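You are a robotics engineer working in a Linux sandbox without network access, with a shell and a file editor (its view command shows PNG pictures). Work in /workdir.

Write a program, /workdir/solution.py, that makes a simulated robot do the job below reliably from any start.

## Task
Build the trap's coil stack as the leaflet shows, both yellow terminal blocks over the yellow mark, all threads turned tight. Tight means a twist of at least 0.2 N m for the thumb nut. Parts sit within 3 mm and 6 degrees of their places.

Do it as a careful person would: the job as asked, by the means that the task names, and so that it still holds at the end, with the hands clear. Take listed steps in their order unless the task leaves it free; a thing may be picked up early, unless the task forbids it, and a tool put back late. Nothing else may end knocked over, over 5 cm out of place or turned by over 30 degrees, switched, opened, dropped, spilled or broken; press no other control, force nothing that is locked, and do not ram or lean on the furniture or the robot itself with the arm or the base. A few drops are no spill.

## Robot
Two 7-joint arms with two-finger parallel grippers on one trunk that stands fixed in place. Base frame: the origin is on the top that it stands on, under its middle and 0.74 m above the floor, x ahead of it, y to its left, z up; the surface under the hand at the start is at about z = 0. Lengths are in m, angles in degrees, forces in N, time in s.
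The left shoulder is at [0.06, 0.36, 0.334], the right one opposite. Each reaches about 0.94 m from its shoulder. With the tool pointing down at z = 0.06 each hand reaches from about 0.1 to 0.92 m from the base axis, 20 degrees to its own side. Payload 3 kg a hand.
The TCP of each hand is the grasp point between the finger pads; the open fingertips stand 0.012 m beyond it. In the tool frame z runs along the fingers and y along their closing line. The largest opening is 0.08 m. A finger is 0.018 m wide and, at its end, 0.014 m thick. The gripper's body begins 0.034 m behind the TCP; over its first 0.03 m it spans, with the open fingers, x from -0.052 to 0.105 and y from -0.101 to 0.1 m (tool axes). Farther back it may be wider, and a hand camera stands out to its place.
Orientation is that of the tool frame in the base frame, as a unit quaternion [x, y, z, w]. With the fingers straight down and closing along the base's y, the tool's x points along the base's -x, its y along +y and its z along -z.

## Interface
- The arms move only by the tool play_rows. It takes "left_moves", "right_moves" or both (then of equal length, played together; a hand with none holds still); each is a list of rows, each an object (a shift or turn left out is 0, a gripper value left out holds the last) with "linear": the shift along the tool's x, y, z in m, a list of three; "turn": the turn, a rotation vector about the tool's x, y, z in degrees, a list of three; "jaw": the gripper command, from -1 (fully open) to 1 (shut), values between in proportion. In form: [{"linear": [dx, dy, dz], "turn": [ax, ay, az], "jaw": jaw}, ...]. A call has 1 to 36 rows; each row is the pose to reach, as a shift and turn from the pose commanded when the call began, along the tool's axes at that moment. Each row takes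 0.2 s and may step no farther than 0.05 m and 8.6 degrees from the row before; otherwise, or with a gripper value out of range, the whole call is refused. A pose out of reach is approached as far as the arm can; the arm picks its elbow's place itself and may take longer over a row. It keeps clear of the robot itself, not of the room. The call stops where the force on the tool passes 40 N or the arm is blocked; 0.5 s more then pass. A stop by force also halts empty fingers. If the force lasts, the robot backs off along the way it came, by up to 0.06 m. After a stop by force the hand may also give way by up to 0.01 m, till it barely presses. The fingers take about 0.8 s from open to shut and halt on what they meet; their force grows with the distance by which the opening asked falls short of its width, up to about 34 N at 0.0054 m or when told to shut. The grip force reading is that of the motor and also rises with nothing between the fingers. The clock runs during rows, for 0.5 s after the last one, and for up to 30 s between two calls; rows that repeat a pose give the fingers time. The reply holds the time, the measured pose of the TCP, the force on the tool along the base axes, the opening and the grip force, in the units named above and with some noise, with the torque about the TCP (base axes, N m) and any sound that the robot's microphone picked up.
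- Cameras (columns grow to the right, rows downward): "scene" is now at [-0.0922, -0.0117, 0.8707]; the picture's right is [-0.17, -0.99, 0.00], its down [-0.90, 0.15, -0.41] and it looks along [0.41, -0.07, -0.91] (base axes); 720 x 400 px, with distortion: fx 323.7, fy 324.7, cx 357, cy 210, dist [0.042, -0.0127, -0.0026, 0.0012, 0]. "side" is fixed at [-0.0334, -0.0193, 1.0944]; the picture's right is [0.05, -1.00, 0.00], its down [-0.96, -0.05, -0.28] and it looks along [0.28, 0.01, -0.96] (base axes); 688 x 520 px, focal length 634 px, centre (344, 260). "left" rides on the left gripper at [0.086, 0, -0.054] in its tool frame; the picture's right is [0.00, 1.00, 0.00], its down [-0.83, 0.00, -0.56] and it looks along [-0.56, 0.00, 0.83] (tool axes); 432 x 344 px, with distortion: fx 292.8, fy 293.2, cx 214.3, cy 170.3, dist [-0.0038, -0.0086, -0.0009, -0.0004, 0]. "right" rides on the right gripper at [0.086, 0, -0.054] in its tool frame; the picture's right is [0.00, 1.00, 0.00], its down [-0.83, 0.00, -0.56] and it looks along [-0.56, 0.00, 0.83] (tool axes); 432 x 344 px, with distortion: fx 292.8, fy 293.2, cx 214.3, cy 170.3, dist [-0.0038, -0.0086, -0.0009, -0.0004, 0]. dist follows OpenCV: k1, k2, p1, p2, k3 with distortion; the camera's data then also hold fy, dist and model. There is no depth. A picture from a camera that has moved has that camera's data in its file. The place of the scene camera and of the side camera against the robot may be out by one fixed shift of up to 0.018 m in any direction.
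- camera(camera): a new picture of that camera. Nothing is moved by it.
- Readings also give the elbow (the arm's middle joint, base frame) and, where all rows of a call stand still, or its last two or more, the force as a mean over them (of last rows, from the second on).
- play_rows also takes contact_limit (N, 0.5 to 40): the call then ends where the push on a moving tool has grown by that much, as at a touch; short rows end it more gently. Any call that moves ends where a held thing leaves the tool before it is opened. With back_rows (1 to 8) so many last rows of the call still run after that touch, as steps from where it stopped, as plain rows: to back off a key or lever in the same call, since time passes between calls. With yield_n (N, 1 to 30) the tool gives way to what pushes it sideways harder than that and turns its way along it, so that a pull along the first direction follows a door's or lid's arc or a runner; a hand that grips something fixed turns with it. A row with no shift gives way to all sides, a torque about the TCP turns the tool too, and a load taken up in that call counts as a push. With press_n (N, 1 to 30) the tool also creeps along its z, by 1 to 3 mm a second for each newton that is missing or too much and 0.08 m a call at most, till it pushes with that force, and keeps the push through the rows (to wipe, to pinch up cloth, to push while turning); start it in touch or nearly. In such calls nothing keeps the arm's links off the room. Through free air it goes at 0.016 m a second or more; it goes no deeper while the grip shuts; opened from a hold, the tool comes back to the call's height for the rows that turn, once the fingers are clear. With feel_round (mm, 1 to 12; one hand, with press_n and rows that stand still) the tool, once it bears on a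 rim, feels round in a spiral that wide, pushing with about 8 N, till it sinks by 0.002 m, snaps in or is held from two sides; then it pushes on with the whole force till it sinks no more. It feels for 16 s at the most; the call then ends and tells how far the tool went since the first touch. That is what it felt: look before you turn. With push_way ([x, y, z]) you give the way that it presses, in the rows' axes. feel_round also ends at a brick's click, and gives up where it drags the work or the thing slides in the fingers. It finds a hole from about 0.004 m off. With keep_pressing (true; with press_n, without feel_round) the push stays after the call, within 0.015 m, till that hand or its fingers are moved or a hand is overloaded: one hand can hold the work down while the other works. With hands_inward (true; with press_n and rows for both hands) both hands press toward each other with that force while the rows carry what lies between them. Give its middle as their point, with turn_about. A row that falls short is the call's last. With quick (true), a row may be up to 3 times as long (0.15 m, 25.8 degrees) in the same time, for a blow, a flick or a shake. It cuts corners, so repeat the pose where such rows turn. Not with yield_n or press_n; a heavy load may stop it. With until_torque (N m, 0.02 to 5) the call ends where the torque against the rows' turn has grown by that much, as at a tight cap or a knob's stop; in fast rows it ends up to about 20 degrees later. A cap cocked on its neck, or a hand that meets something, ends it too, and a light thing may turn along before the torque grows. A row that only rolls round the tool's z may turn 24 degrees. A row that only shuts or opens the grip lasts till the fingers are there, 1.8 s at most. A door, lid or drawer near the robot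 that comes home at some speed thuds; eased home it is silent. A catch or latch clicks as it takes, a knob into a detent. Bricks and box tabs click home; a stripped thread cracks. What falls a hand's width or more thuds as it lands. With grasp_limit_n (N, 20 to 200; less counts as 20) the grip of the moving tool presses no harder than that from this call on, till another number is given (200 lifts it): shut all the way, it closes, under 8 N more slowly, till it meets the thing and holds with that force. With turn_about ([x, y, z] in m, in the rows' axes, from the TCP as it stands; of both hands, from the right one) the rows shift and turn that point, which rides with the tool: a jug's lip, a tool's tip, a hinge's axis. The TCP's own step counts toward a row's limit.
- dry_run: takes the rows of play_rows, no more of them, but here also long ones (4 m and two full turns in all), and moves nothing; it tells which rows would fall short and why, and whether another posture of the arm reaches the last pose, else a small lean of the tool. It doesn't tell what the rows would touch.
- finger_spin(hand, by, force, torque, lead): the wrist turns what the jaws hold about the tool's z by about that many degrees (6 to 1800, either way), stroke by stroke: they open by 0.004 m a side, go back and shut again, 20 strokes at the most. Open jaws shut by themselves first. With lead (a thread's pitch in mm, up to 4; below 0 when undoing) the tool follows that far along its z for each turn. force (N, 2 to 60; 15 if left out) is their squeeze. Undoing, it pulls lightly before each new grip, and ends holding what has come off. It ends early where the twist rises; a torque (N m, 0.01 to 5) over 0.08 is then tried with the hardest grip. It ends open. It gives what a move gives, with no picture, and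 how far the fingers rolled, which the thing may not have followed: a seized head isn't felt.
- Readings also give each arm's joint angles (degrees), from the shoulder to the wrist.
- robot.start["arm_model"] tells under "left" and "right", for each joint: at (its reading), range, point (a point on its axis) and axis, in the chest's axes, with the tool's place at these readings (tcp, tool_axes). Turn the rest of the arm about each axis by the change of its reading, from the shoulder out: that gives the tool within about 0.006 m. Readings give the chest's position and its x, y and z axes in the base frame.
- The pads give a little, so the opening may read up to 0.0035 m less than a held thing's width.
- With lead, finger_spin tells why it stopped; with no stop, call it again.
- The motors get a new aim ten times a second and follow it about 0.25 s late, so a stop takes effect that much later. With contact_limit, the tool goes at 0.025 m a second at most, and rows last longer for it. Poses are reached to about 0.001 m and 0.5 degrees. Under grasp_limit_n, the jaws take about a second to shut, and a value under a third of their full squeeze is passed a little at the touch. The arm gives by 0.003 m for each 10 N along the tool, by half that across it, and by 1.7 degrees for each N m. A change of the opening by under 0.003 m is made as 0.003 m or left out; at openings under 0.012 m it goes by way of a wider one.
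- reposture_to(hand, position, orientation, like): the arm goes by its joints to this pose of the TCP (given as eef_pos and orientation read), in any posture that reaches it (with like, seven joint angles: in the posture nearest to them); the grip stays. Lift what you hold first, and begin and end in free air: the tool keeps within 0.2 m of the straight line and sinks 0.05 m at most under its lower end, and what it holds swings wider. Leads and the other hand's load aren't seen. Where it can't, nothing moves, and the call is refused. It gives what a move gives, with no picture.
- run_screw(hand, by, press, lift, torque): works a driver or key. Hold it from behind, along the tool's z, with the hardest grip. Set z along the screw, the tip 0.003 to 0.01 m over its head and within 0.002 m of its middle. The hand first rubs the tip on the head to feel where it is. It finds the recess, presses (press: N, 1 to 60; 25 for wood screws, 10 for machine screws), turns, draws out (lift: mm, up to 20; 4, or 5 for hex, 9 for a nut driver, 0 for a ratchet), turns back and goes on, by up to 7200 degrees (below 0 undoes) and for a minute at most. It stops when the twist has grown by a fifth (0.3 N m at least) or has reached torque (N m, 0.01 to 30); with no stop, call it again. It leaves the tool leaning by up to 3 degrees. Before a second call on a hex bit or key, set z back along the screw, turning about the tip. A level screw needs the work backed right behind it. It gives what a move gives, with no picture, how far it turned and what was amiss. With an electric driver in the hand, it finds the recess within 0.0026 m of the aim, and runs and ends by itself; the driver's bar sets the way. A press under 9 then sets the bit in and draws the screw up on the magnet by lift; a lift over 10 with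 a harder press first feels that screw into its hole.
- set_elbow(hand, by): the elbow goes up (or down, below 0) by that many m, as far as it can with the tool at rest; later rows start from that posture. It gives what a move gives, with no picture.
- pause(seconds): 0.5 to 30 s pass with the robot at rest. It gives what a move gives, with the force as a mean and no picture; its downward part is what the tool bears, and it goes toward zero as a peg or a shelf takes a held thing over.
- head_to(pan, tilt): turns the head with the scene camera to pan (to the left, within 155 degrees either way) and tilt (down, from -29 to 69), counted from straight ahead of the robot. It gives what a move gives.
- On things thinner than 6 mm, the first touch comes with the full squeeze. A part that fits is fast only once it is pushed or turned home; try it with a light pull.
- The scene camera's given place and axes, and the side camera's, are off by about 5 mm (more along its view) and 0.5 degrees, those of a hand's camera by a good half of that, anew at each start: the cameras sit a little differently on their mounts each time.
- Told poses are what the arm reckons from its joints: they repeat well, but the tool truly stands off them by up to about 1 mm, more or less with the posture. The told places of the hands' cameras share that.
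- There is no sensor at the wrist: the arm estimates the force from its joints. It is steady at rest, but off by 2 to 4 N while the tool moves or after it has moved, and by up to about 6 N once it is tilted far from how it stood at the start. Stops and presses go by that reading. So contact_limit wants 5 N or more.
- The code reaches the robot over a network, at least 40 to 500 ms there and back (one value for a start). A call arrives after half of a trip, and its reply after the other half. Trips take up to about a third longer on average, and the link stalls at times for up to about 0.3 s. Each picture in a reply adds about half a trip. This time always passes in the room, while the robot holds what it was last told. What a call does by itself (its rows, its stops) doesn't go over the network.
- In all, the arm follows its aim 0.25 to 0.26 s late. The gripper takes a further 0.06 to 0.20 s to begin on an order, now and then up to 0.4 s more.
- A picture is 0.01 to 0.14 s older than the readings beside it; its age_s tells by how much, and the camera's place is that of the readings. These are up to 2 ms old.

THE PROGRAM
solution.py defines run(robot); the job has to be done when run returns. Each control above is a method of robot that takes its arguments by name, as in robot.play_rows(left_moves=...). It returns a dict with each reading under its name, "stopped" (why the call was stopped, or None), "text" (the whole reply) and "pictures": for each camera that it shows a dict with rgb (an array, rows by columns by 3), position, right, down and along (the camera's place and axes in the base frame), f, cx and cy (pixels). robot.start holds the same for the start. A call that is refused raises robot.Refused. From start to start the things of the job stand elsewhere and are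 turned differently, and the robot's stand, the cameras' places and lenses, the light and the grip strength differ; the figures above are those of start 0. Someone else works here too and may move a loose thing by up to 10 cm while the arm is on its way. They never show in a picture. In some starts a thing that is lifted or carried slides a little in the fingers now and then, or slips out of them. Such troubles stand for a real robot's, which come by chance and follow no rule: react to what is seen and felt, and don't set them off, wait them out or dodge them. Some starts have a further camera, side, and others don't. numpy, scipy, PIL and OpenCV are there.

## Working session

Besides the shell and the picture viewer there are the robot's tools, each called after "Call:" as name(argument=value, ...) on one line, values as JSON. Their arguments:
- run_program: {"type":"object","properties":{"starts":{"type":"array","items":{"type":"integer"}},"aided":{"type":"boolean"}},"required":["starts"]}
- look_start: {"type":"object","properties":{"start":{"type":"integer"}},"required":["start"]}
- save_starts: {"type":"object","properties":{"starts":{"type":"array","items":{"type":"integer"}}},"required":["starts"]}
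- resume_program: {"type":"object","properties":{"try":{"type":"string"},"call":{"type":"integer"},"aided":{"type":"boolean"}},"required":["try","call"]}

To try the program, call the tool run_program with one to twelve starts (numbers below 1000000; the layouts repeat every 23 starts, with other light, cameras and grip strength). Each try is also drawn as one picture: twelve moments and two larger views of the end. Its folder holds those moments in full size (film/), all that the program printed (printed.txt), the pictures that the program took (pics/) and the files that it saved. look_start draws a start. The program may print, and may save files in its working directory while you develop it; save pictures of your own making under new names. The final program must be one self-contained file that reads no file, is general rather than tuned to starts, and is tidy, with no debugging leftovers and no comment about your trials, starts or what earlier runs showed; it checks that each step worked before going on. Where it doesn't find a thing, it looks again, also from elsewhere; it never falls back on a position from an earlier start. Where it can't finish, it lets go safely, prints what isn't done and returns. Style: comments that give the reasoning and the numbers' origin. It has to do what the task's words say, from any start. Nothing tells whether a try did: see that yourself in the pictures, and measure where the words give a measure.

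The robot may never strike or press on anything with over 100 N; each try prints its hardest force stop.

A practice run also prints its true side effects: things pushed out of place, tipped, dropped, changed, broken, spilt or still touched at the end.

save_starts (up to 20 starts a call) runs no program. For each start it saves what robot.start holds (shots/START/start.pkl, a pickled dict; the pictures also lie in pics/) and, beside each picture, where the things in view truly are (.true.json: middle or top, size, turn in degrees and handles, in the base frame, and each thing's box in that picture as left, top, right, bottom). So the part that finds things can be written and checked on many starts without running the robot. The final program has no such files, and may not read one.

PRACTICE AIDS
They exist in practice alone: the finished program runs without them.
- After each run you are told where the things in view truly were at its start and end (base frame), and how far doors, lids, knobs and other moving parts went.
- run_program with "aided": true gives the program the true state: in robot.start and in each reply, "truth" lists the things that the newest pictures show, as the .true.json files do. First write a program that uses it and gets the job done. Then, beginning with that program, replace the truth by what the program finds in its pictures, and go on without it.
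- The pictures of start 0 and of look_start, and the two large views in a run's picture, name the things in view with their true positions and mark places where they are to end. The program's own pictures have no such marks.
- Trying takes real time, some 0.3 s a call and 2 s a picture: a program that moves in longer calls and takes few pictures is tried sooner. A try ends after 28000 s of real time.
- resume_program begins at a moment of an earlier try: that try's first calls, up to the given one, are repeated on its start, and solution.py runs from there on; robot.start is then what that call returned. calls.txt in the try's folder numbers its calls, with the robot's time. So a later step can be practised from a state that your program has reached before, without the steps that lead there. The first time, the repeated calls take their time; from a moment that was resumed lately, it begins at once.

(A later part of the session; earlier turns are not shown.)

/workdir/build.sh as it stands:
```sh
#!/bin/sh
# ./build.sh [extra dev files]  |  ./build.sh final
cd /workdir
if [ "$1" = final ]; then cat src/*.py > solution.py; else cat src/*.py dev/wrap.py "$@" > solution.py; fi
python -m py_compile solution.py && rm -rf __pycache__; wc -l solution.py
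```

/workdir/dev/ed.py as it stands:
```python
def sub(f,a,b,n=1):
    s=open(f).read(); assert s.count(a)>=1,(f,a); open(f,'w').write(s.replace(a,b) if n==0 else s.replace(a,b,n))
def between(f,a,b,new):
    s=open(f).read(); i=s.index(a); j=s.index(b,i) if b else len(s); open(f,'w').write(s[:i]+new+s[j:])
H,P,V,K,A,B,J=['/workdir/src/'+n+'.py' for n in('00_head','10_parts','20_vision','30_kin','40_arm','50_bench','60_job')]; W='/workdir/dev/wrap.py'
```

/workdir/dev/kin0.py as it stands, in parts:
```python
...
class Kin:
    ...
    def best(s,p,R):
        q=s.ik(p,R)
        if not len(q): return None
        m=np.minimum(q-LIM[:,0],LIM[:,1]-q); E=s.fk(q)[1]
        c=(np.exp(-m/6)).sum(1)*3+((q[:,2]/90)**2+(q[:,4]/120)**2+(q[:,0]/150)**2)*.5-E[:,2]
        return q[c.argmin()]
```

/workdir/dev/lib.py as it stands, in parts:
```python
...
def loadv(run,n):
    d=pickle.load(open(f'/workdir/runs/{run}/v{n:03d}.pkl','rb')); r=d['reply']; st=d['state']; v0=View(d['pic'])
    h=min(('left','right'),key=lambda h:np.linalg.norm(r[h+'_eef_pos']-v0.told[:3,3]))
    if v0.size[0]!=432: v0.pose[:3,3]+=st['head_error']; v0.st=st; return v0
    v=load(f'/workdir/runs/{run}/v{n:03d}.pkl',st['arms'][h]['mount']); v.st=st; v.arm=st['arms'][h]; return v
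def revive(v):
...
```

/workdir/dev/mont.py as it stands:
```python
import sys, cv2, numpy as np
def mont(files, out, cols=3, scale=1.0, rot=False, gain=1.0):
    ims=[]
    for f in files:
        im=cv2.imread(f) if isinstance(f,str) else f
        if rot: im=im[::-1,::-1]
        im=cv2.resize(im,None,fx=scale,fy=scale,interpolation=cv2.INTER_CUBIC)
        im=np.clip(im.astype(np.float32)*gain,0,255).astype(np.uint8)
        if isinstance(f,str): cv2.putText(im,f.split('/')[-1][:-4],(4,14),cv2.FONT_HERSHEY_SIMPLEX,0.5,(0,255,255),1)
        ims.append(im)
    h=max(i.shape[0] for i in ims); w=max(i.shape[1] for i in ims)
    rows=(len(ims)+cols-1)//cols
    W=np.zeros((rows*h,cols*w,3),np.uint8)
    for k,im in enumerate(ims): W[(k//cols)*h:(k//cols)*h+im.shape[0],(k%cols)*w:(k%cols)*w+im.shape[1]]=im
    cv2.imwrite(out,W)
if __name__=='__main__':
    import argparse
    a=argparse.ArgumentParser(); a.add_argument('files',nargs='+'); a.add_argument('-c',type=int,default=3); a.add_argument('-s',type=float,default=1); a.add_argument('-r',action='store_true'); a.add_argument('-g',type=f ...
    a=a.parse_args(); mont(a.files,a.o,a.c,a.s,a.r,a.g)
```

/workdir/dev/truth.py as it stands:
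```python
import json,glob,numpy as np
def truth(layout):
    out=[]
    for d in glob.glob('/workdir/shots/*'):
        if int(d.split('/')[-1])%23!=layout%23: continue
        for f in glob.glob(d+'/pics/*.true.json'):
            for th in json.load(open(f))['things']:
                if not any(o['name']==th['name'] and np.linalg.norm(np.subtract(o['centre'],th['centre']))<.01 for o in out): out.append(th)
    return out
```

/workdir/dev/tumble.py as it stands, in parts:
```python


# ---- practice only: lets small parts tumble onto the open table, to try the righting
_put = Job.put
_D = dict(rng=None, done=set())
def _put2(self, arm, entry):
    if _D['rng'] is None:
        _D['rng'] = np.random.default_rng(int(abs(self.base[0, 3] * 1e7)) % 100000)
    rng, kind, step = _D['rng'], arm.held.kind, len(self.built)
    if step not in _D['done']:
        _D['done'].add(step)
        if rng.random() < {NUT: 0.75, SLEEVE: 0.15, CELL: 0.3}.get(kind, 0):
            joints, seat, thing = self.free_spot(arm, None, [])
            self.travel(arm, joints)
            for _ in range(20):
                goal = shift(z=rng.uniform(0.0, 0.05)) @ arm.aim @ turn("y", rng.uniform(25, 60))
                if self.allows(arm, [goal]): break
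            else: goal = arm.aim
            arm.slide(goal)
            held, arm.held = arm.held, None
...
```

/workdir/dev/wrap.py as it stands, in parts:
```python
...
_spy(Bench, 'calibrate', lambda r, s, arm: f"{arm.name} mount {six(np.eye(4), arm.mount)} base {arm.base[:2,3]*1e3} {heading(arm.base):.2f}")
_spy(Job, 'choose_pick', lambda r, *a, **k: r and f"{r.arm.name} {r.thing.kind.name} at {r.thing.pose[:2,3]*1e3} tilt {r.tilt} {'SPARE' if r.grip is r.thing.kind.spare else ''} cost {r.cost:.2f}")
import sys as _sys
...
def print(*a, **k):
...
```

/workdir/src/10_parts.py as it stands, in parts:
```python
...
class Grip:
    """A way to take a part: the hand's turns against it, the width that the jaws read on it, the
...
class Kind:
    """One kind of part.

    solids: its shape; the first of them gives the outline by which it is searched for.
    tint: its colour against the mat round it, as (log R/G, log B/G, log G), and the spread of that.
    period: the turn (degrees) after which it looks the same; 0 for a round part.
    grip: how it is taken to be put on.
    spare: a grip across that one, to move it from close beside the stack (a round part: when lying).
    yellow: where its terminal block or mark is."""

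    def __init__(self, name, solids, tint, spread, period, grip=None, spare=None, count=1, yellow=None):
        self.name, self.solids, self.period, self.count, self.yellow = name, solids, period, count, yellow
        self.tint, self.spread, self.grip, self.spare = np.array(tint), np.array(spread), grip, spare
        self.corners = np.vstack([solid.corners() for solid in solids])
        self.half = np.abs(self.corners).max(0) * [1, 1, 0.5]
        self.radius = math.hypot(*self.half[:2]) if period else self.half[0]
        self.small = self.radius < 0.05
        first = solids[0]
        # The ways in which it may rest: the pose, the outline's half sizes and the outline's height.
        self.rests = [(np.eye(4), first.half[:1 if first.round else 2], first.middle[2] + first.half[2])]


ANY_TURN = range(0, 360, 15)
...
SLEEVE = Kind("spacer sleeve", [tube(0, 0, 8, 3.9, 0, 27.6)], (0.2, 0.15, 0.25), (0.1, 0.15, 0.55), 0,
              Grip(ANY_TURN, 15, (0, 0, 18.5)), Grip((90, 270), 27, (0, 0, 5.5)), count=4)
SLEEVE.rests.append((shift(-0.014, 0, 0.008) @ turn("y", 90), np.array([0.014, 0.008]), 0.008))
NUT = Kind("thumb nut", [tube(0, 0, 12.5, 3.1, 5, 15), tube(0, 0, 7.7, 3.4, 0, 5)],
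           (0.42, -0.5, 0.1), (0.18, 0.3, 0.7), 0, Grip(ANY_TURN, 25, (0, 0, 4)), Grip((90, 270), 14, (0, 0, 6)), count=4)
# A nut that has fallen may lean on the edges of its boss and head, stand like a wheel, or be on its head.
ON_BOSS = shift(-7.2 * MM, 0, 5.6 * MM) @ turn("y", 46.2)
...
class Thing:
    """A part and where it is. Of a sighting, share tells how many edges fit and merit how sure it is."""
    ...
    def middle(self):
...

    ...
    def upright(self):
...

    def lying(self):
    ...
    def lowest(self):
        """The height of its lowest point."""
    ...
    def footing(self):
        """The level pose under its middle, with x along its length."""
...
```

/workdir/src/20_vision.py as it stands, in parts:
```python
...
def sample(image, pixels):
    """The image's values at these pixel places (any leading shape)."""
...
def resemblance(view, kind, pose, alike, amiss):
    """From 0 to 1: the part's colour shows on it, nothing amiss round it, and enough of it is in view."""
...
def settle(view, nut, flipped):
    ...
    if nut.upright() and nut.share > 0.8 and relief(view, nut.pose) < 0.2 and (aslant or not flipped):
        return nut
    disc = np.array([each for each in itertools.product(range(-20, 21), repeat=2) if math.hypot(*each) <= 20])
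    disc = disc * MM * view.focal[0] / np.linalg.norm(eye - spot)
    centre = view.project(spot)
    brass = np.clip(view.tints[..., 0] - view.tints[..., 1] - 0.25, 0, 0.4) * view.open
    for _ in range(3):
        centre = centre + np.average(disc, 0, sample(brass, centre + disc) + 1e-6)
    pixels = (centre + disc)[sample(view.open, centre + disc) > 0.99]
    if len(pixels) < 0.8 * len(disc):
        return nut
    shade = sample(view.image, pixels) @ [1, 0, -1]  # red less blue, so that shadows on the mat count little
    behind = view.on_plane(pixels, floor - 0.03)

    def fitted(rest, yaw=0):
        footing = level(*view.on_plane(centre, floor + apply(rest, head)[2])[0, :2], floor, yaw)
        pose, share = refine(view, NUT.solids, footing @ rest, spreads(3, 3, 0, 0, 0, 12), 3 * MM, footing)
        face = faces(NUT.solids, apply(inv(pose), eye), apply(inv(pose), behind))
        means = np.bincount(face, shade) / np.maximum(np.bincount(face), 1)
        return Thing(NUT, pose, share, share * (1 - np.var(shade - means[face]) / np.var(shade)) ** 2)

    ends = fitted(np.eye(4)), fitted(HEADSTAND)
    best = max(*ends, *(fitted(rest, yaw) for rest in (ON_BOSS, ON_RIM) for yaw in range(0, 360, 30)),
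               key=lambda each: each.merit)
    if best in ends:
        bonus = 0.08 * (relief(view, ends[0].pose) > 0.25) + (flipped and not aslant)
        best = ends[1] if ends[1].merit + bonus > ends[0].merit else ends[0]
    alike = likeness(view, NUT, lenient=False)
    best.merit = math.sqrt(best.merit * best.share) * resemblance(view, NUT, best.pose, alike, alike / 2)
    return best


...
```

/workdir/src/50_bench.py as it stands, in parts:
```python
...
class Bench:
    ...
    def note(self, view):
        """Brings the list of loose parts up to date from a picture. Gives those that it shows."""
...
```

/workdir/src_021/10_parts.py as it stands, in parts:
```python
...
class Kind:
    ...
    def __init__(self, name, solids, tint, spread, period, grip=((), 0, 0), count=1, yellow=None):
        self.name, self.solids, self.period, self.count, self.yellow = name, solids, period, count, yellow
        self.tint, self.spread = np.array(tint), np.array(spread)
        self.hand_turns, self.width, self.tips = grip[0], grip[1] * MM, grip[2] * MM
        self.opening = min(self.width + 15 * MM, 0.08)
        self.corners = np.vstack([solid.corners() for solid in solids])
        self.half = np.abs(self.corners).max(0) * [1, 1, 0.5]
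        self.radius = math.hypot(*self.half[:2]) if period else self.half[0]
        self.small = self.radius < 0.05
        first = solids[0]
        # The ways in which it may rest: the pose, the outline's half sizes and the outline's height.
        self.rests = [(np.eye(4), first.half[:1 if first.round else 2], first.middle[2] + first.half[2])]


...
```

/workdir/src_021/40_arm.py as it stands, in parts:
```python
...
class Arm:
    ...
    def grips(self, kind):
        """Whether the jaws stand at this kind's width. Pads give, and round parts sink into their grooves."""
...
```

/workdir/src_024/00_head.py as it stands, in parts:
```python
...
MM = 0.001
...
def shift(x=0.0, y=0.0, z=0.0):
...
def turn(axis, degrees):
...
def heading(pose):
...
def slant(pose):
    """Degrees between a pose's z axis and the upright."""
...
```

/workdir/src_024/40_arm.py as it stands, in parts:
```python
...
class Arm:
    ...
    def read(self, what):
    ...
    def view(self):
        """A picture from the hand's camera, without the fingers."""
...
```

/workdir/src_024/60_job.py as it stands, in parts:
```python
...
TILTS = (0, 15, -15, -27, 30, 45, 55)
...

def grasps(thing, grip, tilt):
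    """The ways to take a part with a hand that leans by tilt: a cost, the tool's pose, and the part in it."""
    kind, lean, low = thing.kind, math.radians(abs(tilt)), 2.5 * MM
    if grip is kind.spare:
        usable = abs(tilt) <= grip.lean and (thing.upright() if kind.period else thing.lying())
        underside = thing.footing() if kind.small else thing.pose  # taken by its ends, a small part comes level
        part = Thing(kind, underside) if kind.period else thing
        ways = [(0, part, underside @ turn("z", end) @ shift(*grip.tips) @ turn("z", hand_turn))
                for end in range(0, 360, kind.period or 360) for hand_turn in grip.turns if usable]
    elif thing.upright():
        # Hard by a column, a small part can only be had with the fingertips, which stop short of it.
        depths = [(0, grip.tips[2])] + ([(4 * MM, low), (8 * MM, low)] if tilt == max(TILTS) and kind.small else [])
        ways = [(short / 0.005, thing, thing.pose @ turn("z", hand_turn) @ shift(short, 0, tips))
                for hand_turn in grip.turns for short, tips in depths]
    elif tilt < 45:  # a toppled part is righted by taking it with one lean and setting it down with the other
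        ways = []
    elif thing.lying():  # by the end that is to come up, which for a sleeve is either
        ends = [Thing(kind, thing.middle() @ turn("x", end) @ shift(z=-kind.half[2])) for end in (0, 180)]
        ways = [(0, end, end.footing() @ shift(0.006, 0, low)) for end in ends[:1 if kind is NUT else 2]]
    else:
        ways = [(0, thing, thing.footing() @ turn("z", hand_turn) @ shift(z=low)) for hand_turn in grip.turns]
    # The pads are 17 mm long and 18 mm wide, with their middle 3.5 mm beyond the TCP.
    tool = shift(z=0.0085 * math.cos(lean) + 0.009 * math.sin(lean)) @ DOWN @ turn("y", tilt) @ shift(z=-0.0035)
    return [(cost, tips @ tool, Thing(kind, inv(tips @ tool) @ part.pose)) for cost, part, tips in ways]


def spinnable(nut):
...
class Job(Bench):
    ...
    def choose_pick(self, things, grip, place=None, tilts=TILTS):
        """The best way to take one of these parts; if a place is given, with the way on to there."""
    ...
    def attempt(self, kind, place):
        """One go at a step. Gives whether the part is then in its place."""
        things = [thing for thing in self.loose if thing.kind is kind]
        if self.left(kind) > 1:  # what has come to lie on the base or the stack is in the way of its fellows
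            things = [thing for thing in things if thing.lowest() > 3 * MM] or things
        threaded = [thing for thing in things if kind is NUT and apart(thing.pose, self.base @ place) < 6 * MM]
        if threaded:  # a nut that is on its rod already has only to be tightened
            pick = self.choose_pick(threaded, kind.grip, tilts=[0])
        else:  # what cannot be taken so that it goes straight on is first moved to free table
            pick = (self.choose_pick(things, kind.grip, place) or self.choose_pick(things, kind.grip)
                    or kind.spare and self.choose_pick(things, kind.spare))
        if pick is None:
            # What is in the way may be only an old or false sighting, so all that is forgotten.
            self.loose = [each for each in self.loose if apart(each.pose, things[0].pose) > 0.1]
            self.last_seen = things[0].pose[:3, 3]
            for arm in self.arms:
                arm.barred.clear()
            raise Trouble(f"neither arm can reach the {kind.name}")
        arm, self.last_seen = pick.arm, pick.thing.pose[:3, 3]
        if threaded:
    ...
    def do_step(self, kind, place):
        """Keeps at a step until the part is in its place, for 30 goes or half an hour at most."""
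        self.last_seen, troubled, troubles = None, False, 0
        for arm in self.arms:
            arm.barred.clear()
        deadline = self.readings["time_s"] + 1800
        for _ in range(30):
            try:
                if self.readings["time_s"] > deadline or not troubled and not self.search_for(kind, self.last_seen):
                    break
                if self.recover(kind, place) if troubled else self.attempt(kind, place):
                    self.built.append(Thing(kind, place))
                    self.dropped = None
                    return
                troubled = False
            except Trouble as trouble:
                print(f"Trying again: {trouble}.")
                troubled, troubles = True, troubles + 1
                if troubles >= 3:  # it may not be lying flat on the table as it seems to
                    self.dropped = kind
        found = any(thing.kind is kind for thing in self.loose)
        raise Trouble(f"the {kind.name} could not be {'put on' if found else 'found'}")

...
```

View /tmp/a.png

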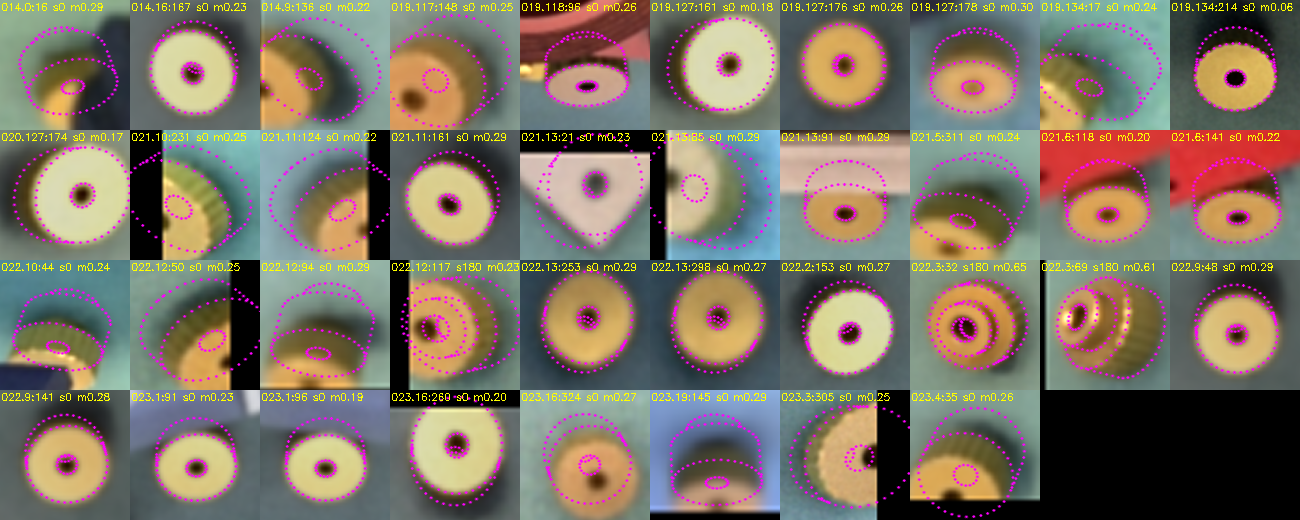

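```bash
cd /workdir/dev; cat > e1.py <<'E'
exec(open('ed.py').read())
sub(V,'''    pixels = (centre + disc)[sample(view.open, centre + disc) > 0.99]
    if len(pixels) < 0.8 * len(disc):
        return nut
''','''    pixels = (centre + disc)[sample(view.open, centre + disc) > 0.99]
    if len(pixels) < 0.9 * len(disc):
        return nut
''')
sub(V,'''    best.merit = math.sqrt(best.merit * best.share) * resemblance(view, NUT, best.pose, alike, alike / 2)
''','''    best.merit = max(nut.merit, best.merit * resemblance(view, NUT, best.pose, alike, alike / 2))
''')
between(J,'def grasps(','    # The pads are 17','''def grasps(thing, grip, tilt):
    """The ways to take a part with a hand that leans by tilt: a cost, the tool's pose, and the part in it."""
    kind, lean, low = thing.kind, math.radians(abs(tilt)), 2.5 * MM
    if abs(tilt) > grip.lean:
        ways = []
    elif grip is not kind.grip and kind.period:
        underside = thing.footing() if kind.small else thing.pose  # taken by its ends, a small part comes level
        ways = [(0, Thing(kind, underside), underside @ turn("z", end) @ shift(*grip.tips) @ turn("z", hand_turn))
                for end in range(0, 360, kind.period) for hand_turn in grip.turns if thing.upright()]
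    elif grip is not kind.grip:  # a round part as it lies; off its middle if it has rolled up against something
        turns = grip.turns if thing.lying() else ANY_TURN[::2] if grip.width == kind.grip.width else []
        ways = [(abs(aside) / 4, thing, thing.footing() @ turn("z", hand_turn) @ shift(aside * MM, 0, grip.tips[2]))
                for hand_turn in turns for aside in (0, 4, -4, 8, -8)]
    elif thing.upright():
        # Hard by a column, a small part can only be had with the fingertips, which stop short of it.
        depths = [(0, grip.tips[2])] + ([(4 * MM, low), (8 * MM, low)] if tilt == max(TILTS) and kind.small else [])
        ways = [(short / 0.005, thing, thing.pose @ turn("z", hand_turn) @ shift(short, 0, tips))
                for hand_turn in grip.turns for short, tips in depths]
    elif tilt < 45:  # a toppled part is righted by taking it with one lean and setting it down with the other
        ways = []
    elif thing.lying():  # by the end that is to come up, which for a sleeve is either
        ends = [Thing(kind, thing.middle() @ turn("x", end) @ shift(z=-kind.half[2])) for end in (0, 180)]
        ways = [(0, end, end.footing() @ shift(0.006, 0, low)) for end in ends[:1 if kind is NUT else 2]]
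    else:
        ways = [(0, thing, thing.footing() @ turn("z", hand_turn) @ shift(z=low)) for hand_turn in grip.turns]
''')
sub(J,'''            pick = (self.choose_pick(things, kind.grip, place) or self.choose_pick(things, kind.grip)
                    or kind.spare and self.choose_pick(things, kind.spare))
''','''            pick = self.choose_pick(things, kind.grip, place)
            for grip in kind.grips:
                pick = pick or self.choose_pick(things, grip)
''')
sub(J,"for 30 goes or half an hour at most","for 60 goes or half an hour at most"); sub(J,"range(30):","range(60):")
sub(P,'''    grip: how it is taken to be put on.
    spare: a grip across that one, to move it from close beside the stack (a round part: when lying).
''','''    grips: how it is taken to be put on; then the spare ways, to move it from where that cannot be done.
''')
sub(P,"period, grip=None, spare=None, count=1","period, *grips, count=1")
sub(P,"self.tint, self.spread, self.grip, self.spare = np.array(tint), np.array(spread), grip, spare","self.tint, self.spread = np.array(tint), np.array(spread)\n        self.grips, self.grip = grips, grips[0] if grips else None")
sub(P,"Grip(ANY_TURN, 15, (0, 0, 18.5)), Grip((90, 270), 27, (0, 0, 5.5)), count=4)","Grip(ANY_TURN, 15, (0, 0, 18.5)), Grip((0, 180), 15, (0, 0, 3)), Grip((90, 270), 27, (0, 0, 5.5)), count=4)")
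sub(P,"(0.42, -0.5, 0.1), (0.18, 0.3, 0.7), 0, Grip(ANY_TURN, 25, (0, 0, 4)), Grip((90, 270), 14, (0, 0, 6)), count=4)","(0.42, -0.5, 0.1), (0.18, 0.3, 0.7), 0,\n           Grip(ANY_TURN, 25, (0, 0, 4)), Grip((0, 180), 25, (0, 0, 3)), Grip((90, 270), 14, (0, 0, 6)), count=4)")
sub(W,"'SPARE' if r.grip is r.thing.kind.spare else ''","'SPARE' if r.grip is not r.thing.kind.grip else ''")
E
python e1.py; grep -n "spare" ../src/*.py; cat t_spare3.py; cat > t_pick7.py <<'E'
exec(open('lib.py').read())
for a in sys.argv[1:]:
    r,n=a.split(':'); v=loadv(r,int(n)); j=revive(v); t=time.time(); seen=j.note(v); t1=time.time()-t
    s=' '.join(f"{e.kind.name}(s{slant(e.pose):.0f} z{e.lowest()*1e3:.0f}) {e.middle()[:2,3]*1e3} h{heading(e.footing()):.0f} m{e.merit:.2f}" for e in seen)
    t=time.time(); pick=None
    th=[e for e in seen if e.kind.small][:1]
    for g in (th[0].kind.grips if th else []): pick=pick or j.choose_pick(th,g)
    print(a,f"{t1:.1f}s",s,'->',pick and (pick.arm.name,pick.thing.kind.grips.index(pick.grip),pick.tilt,round(pick.cost,1),(pick.held.middle()[:3,3]*1e3).round()),f"{time.time()-t:.1f}s")
E
python t_pick7.py $(for n in 222 248 251 253 258 261 268 271 274 276 278 281 286 290 293 296 299 311 334 341; do echo 024_start14:$n; done) 023_start4:339 023_start4:341 023_start4:364 023_start4:367
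```

```text
../src/10_parts.py:107:    grips: how it is taken to be put on; then the spare ways, to move it from where that cannot be done.
../src/30_kin.py:199:    def allows(self, path, spare=1):
../src/30_kin.py:202:        A plan asks for some to spare, since the true move will differ a little from it."""
../src/30_kin.py:203:        return (room_to_limits(path).min() > 1.5 * spare and np.abs(np.diff(path, axis=0)).max() < 26 / spare
exec(open('lib.py').read())
for a in sys.argv[1:]:
    r,n=a.split(':')
    v=loadv(r,int(n)); j=revive(v); j.loose=[t for t in j.loose if t.kind is not j.dropped]; t=time.time(); j.note(v); kind,place=STEPS[len(j.built)]
    things=[t for t in j.loose if t.kind is kind]
    print(a,round(time.time()-t),[((apply(inv(j.base),t.middle()[:3,3])*1e3).round(),round(slant(t.pose)),float(round(t.share,2)),float(round(t.merit,2))) for t in things])
    p=j.choose_pick(things,kind.grip) or j.choose_pick(things,kind.spare); print('     ',p and (p.arm.name,p.grip is kind.spare,p.tilt,round(p.cost,2),apply(inv(j.base),p.grasp[:3,3])*1e3))
024_start14:222 2.6s thumb nut(s46 z0) [382.672 -53.271] h-160 m0.64 -> ('left', 2, -15, np.float64(5.5), array([-6., -0., 11.])) 1.7s
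024_start14:248 0.4s thumb nut(s46 z0) [382.599 -53.317] h-160 m0.69 -> ('left', 2, -15, np.float64(4.7), array([-6.,  0., 11.])) 1.6s
024_start14:251 0.4s thumb nut(s46 z0) [383.844 -53.888] h-160 m0.64 -> ('left', 2, -15, np.float64(4.7), array([-6.,  0., 11.])) 1.7s
024_start14:253 0.6s thumb nut(s46 z0) [383.367 -53.128] h-161 m0.72 -> ('left', 2, -15, np.float64(5.1), array([-6., -0., 11.])) 1.6s
024_start14:258 0.6s thumb nut(s46 z0) [383.412 -53.02 ] h-158 m0.63 -> ('right', 2, -15, np.float64(5.3), array([-6., -0., 11.])) 1.9s
024_start14:261 0.5s thumb nut(s46 z0) [383.663 -51.821] h-159 m0.64 -> ('right', 2, 45, np.float64(7.5), array([ 0.,  0., 15.])) 1.8s
024_start14:268 3.7s thumb nut(s90 z-0) [381.278 -52.289] h-173 m0.31 -> ('right', 2, -15, np.float64(4.6), array([-3.,  0.,  8.])) 2.2s
024_start14:271 2.4s thumb nut(s90 z0) [381.409 -52.351] h-173 m0.45 -> ('right', 2, -15, np.float64(4.3), array([-3., -0.,  8.])) 1.9s
024_start14:274 3.8s thumb nut(s90 z0) [381.729 -51.904] h-176 m0.30 -> ('right', 2, -15, np.float64(4.5), array([-3., -0.,  8.])) 1.9s
024_start14:276 3.6s thumb nut(s90 z-0) [380.914 -53.03 ] h-172 m0.46 -> ('right', 2, -15, np.float64(4.5), array([-3., -0.,  8.])) 2.5s
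024_start14:278 3.5s thumb nut(s90 z-0) [381.405 -52.654] h-171 m0.56 -> ('right', 2, -15, np.float64(4.5), array([-3.,  0.,  8.])) 2.2s
024_start14:281 2.7s thumb nut(s90 z-0) [381.433 -52.735] h-172 m0.36 -> ('right', 2, -15, np.float64(4.5), array([-3., -0.,  8.])) 1.8s
024_start14:286 3.2s thumb nut(s90 z-0) [381.076 -52.278] h-173 m0.35 -> ('right', 2, -15, np.float64(4.7), array([-3., -0.,  8.])) 2.2s
024_start14:290 2.4s thumb nut(s90 z-0) [380.931 -52.893] h-174 m0.68 -> ('left', 2, -15, np.float64(4.2), array([-3.,  0.,  8.])) 1.6s
024_start14:293 3.3s thumb nut(s90 z-0) [380.791 -53.275] h-174 m0.43 -> ('left', 2, -15, np.float64(4.5), array([-3.,  0.,  8.])) 1.5s
024_start14:296 2.0s thumb nut(s90 z0) [380.413 -53.456] h-174 m0.55 -> ('left', 2, -15, np.float64(3.7), array([-3.,  0.,  8.])) 1.4s
024_start14:299 3.9s thumb nut(s90 z-0) [381.306 -53.103] h-173 m0.37 -> ('left', 2, -15, np.float64(4.0), array([-3., -0.,  8.])) 1.9s
024_start14:311 2.2s thumb nut(s90 z0) [381.486 -52.628] h-173 m0.40 -> ('right', 2, -15, np.float64(4.4), array([-3., -0.,  8.])) 2.3s
024_start14:334 3.4s thumb nut(s90 z-0) [381.072 -52.548] h-174 m0.35 -> ('right', 2, -15, np.float64(4.6), array([-3.,  0.,  8.])) 2.3s
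024_start14:341 3.4s thumb nut(s90 z-0) [381.167 -52.943] h-173 m0.35 -> ('left', 2, -15, np.float64(4.1), array([-3., -0.,  8.])) 1.5s
023_start4:339 4.4s thumb nut(s0 z-0) [ 465.411 -117.082] h-0 m0.70 thumb nut(s46 z0) [438.875 -81.363] h120 m0.36 -> ('right', 0, 0, np.float64(0.4), array([-0.,  0.,  8.])) 0.3s
023_start4:341 2.8s thumb nut(s46 z0) [438.422 -80.196] h124 m0.48 thumb nut(s0 z0) [ 464.478 -116.42 ] h0 m0.32 -> None 1.8s
023_start4:364 0.5s thumb nut(s46 z0) [438.291 -80.522] h126 m0.59 -> None 1.9s
023_start4:367 0.6s thumb nut(s46 z0) [438.966 -81.328] h121 m0.47 -> None 1.8s
```

```bash
cd /workdir; ./build.sh dev/tumble.py; cd dev; timeout 500 python fake.py 3 12 | tail -5
```

```text
1988 solution.py
3 26s 40 views 24 views 24 red:r/5.2/3.5 cra:l/3.0/1.9 cel:r55s27/11.8RELAY sle:r/1.8/3.1/d6 sle:r/1.4/2.0/d6 sle:r/1.5/2.5/d6 sle:l/2.4/2.0/d6 blu:l/1.0/1.2 pla:l/3.3/1.8 nut:l/1.8/2.2 nut:r/2.6/2.9 nut:r/5.2/2.8 nut:r/7.4/5.2
12 42s 56 views 24 views 24 red:l/2.8/3.3 cra:l/1.9/3.1 cel:l/2.1/3.0 sle:l/1.2/2.1/d6 sle:l/1.2/2.1/d6 sle:l/2.0/4.0/d6 sle:r/2.2/2.0/d6 blu:l/2.1/1.8 pla:r/4.4/2.0 nut:r/2.5/2.2 nut:r/2.1/2.2 nut:l/2.5/2.4 nut:r/5.3/2.4
```

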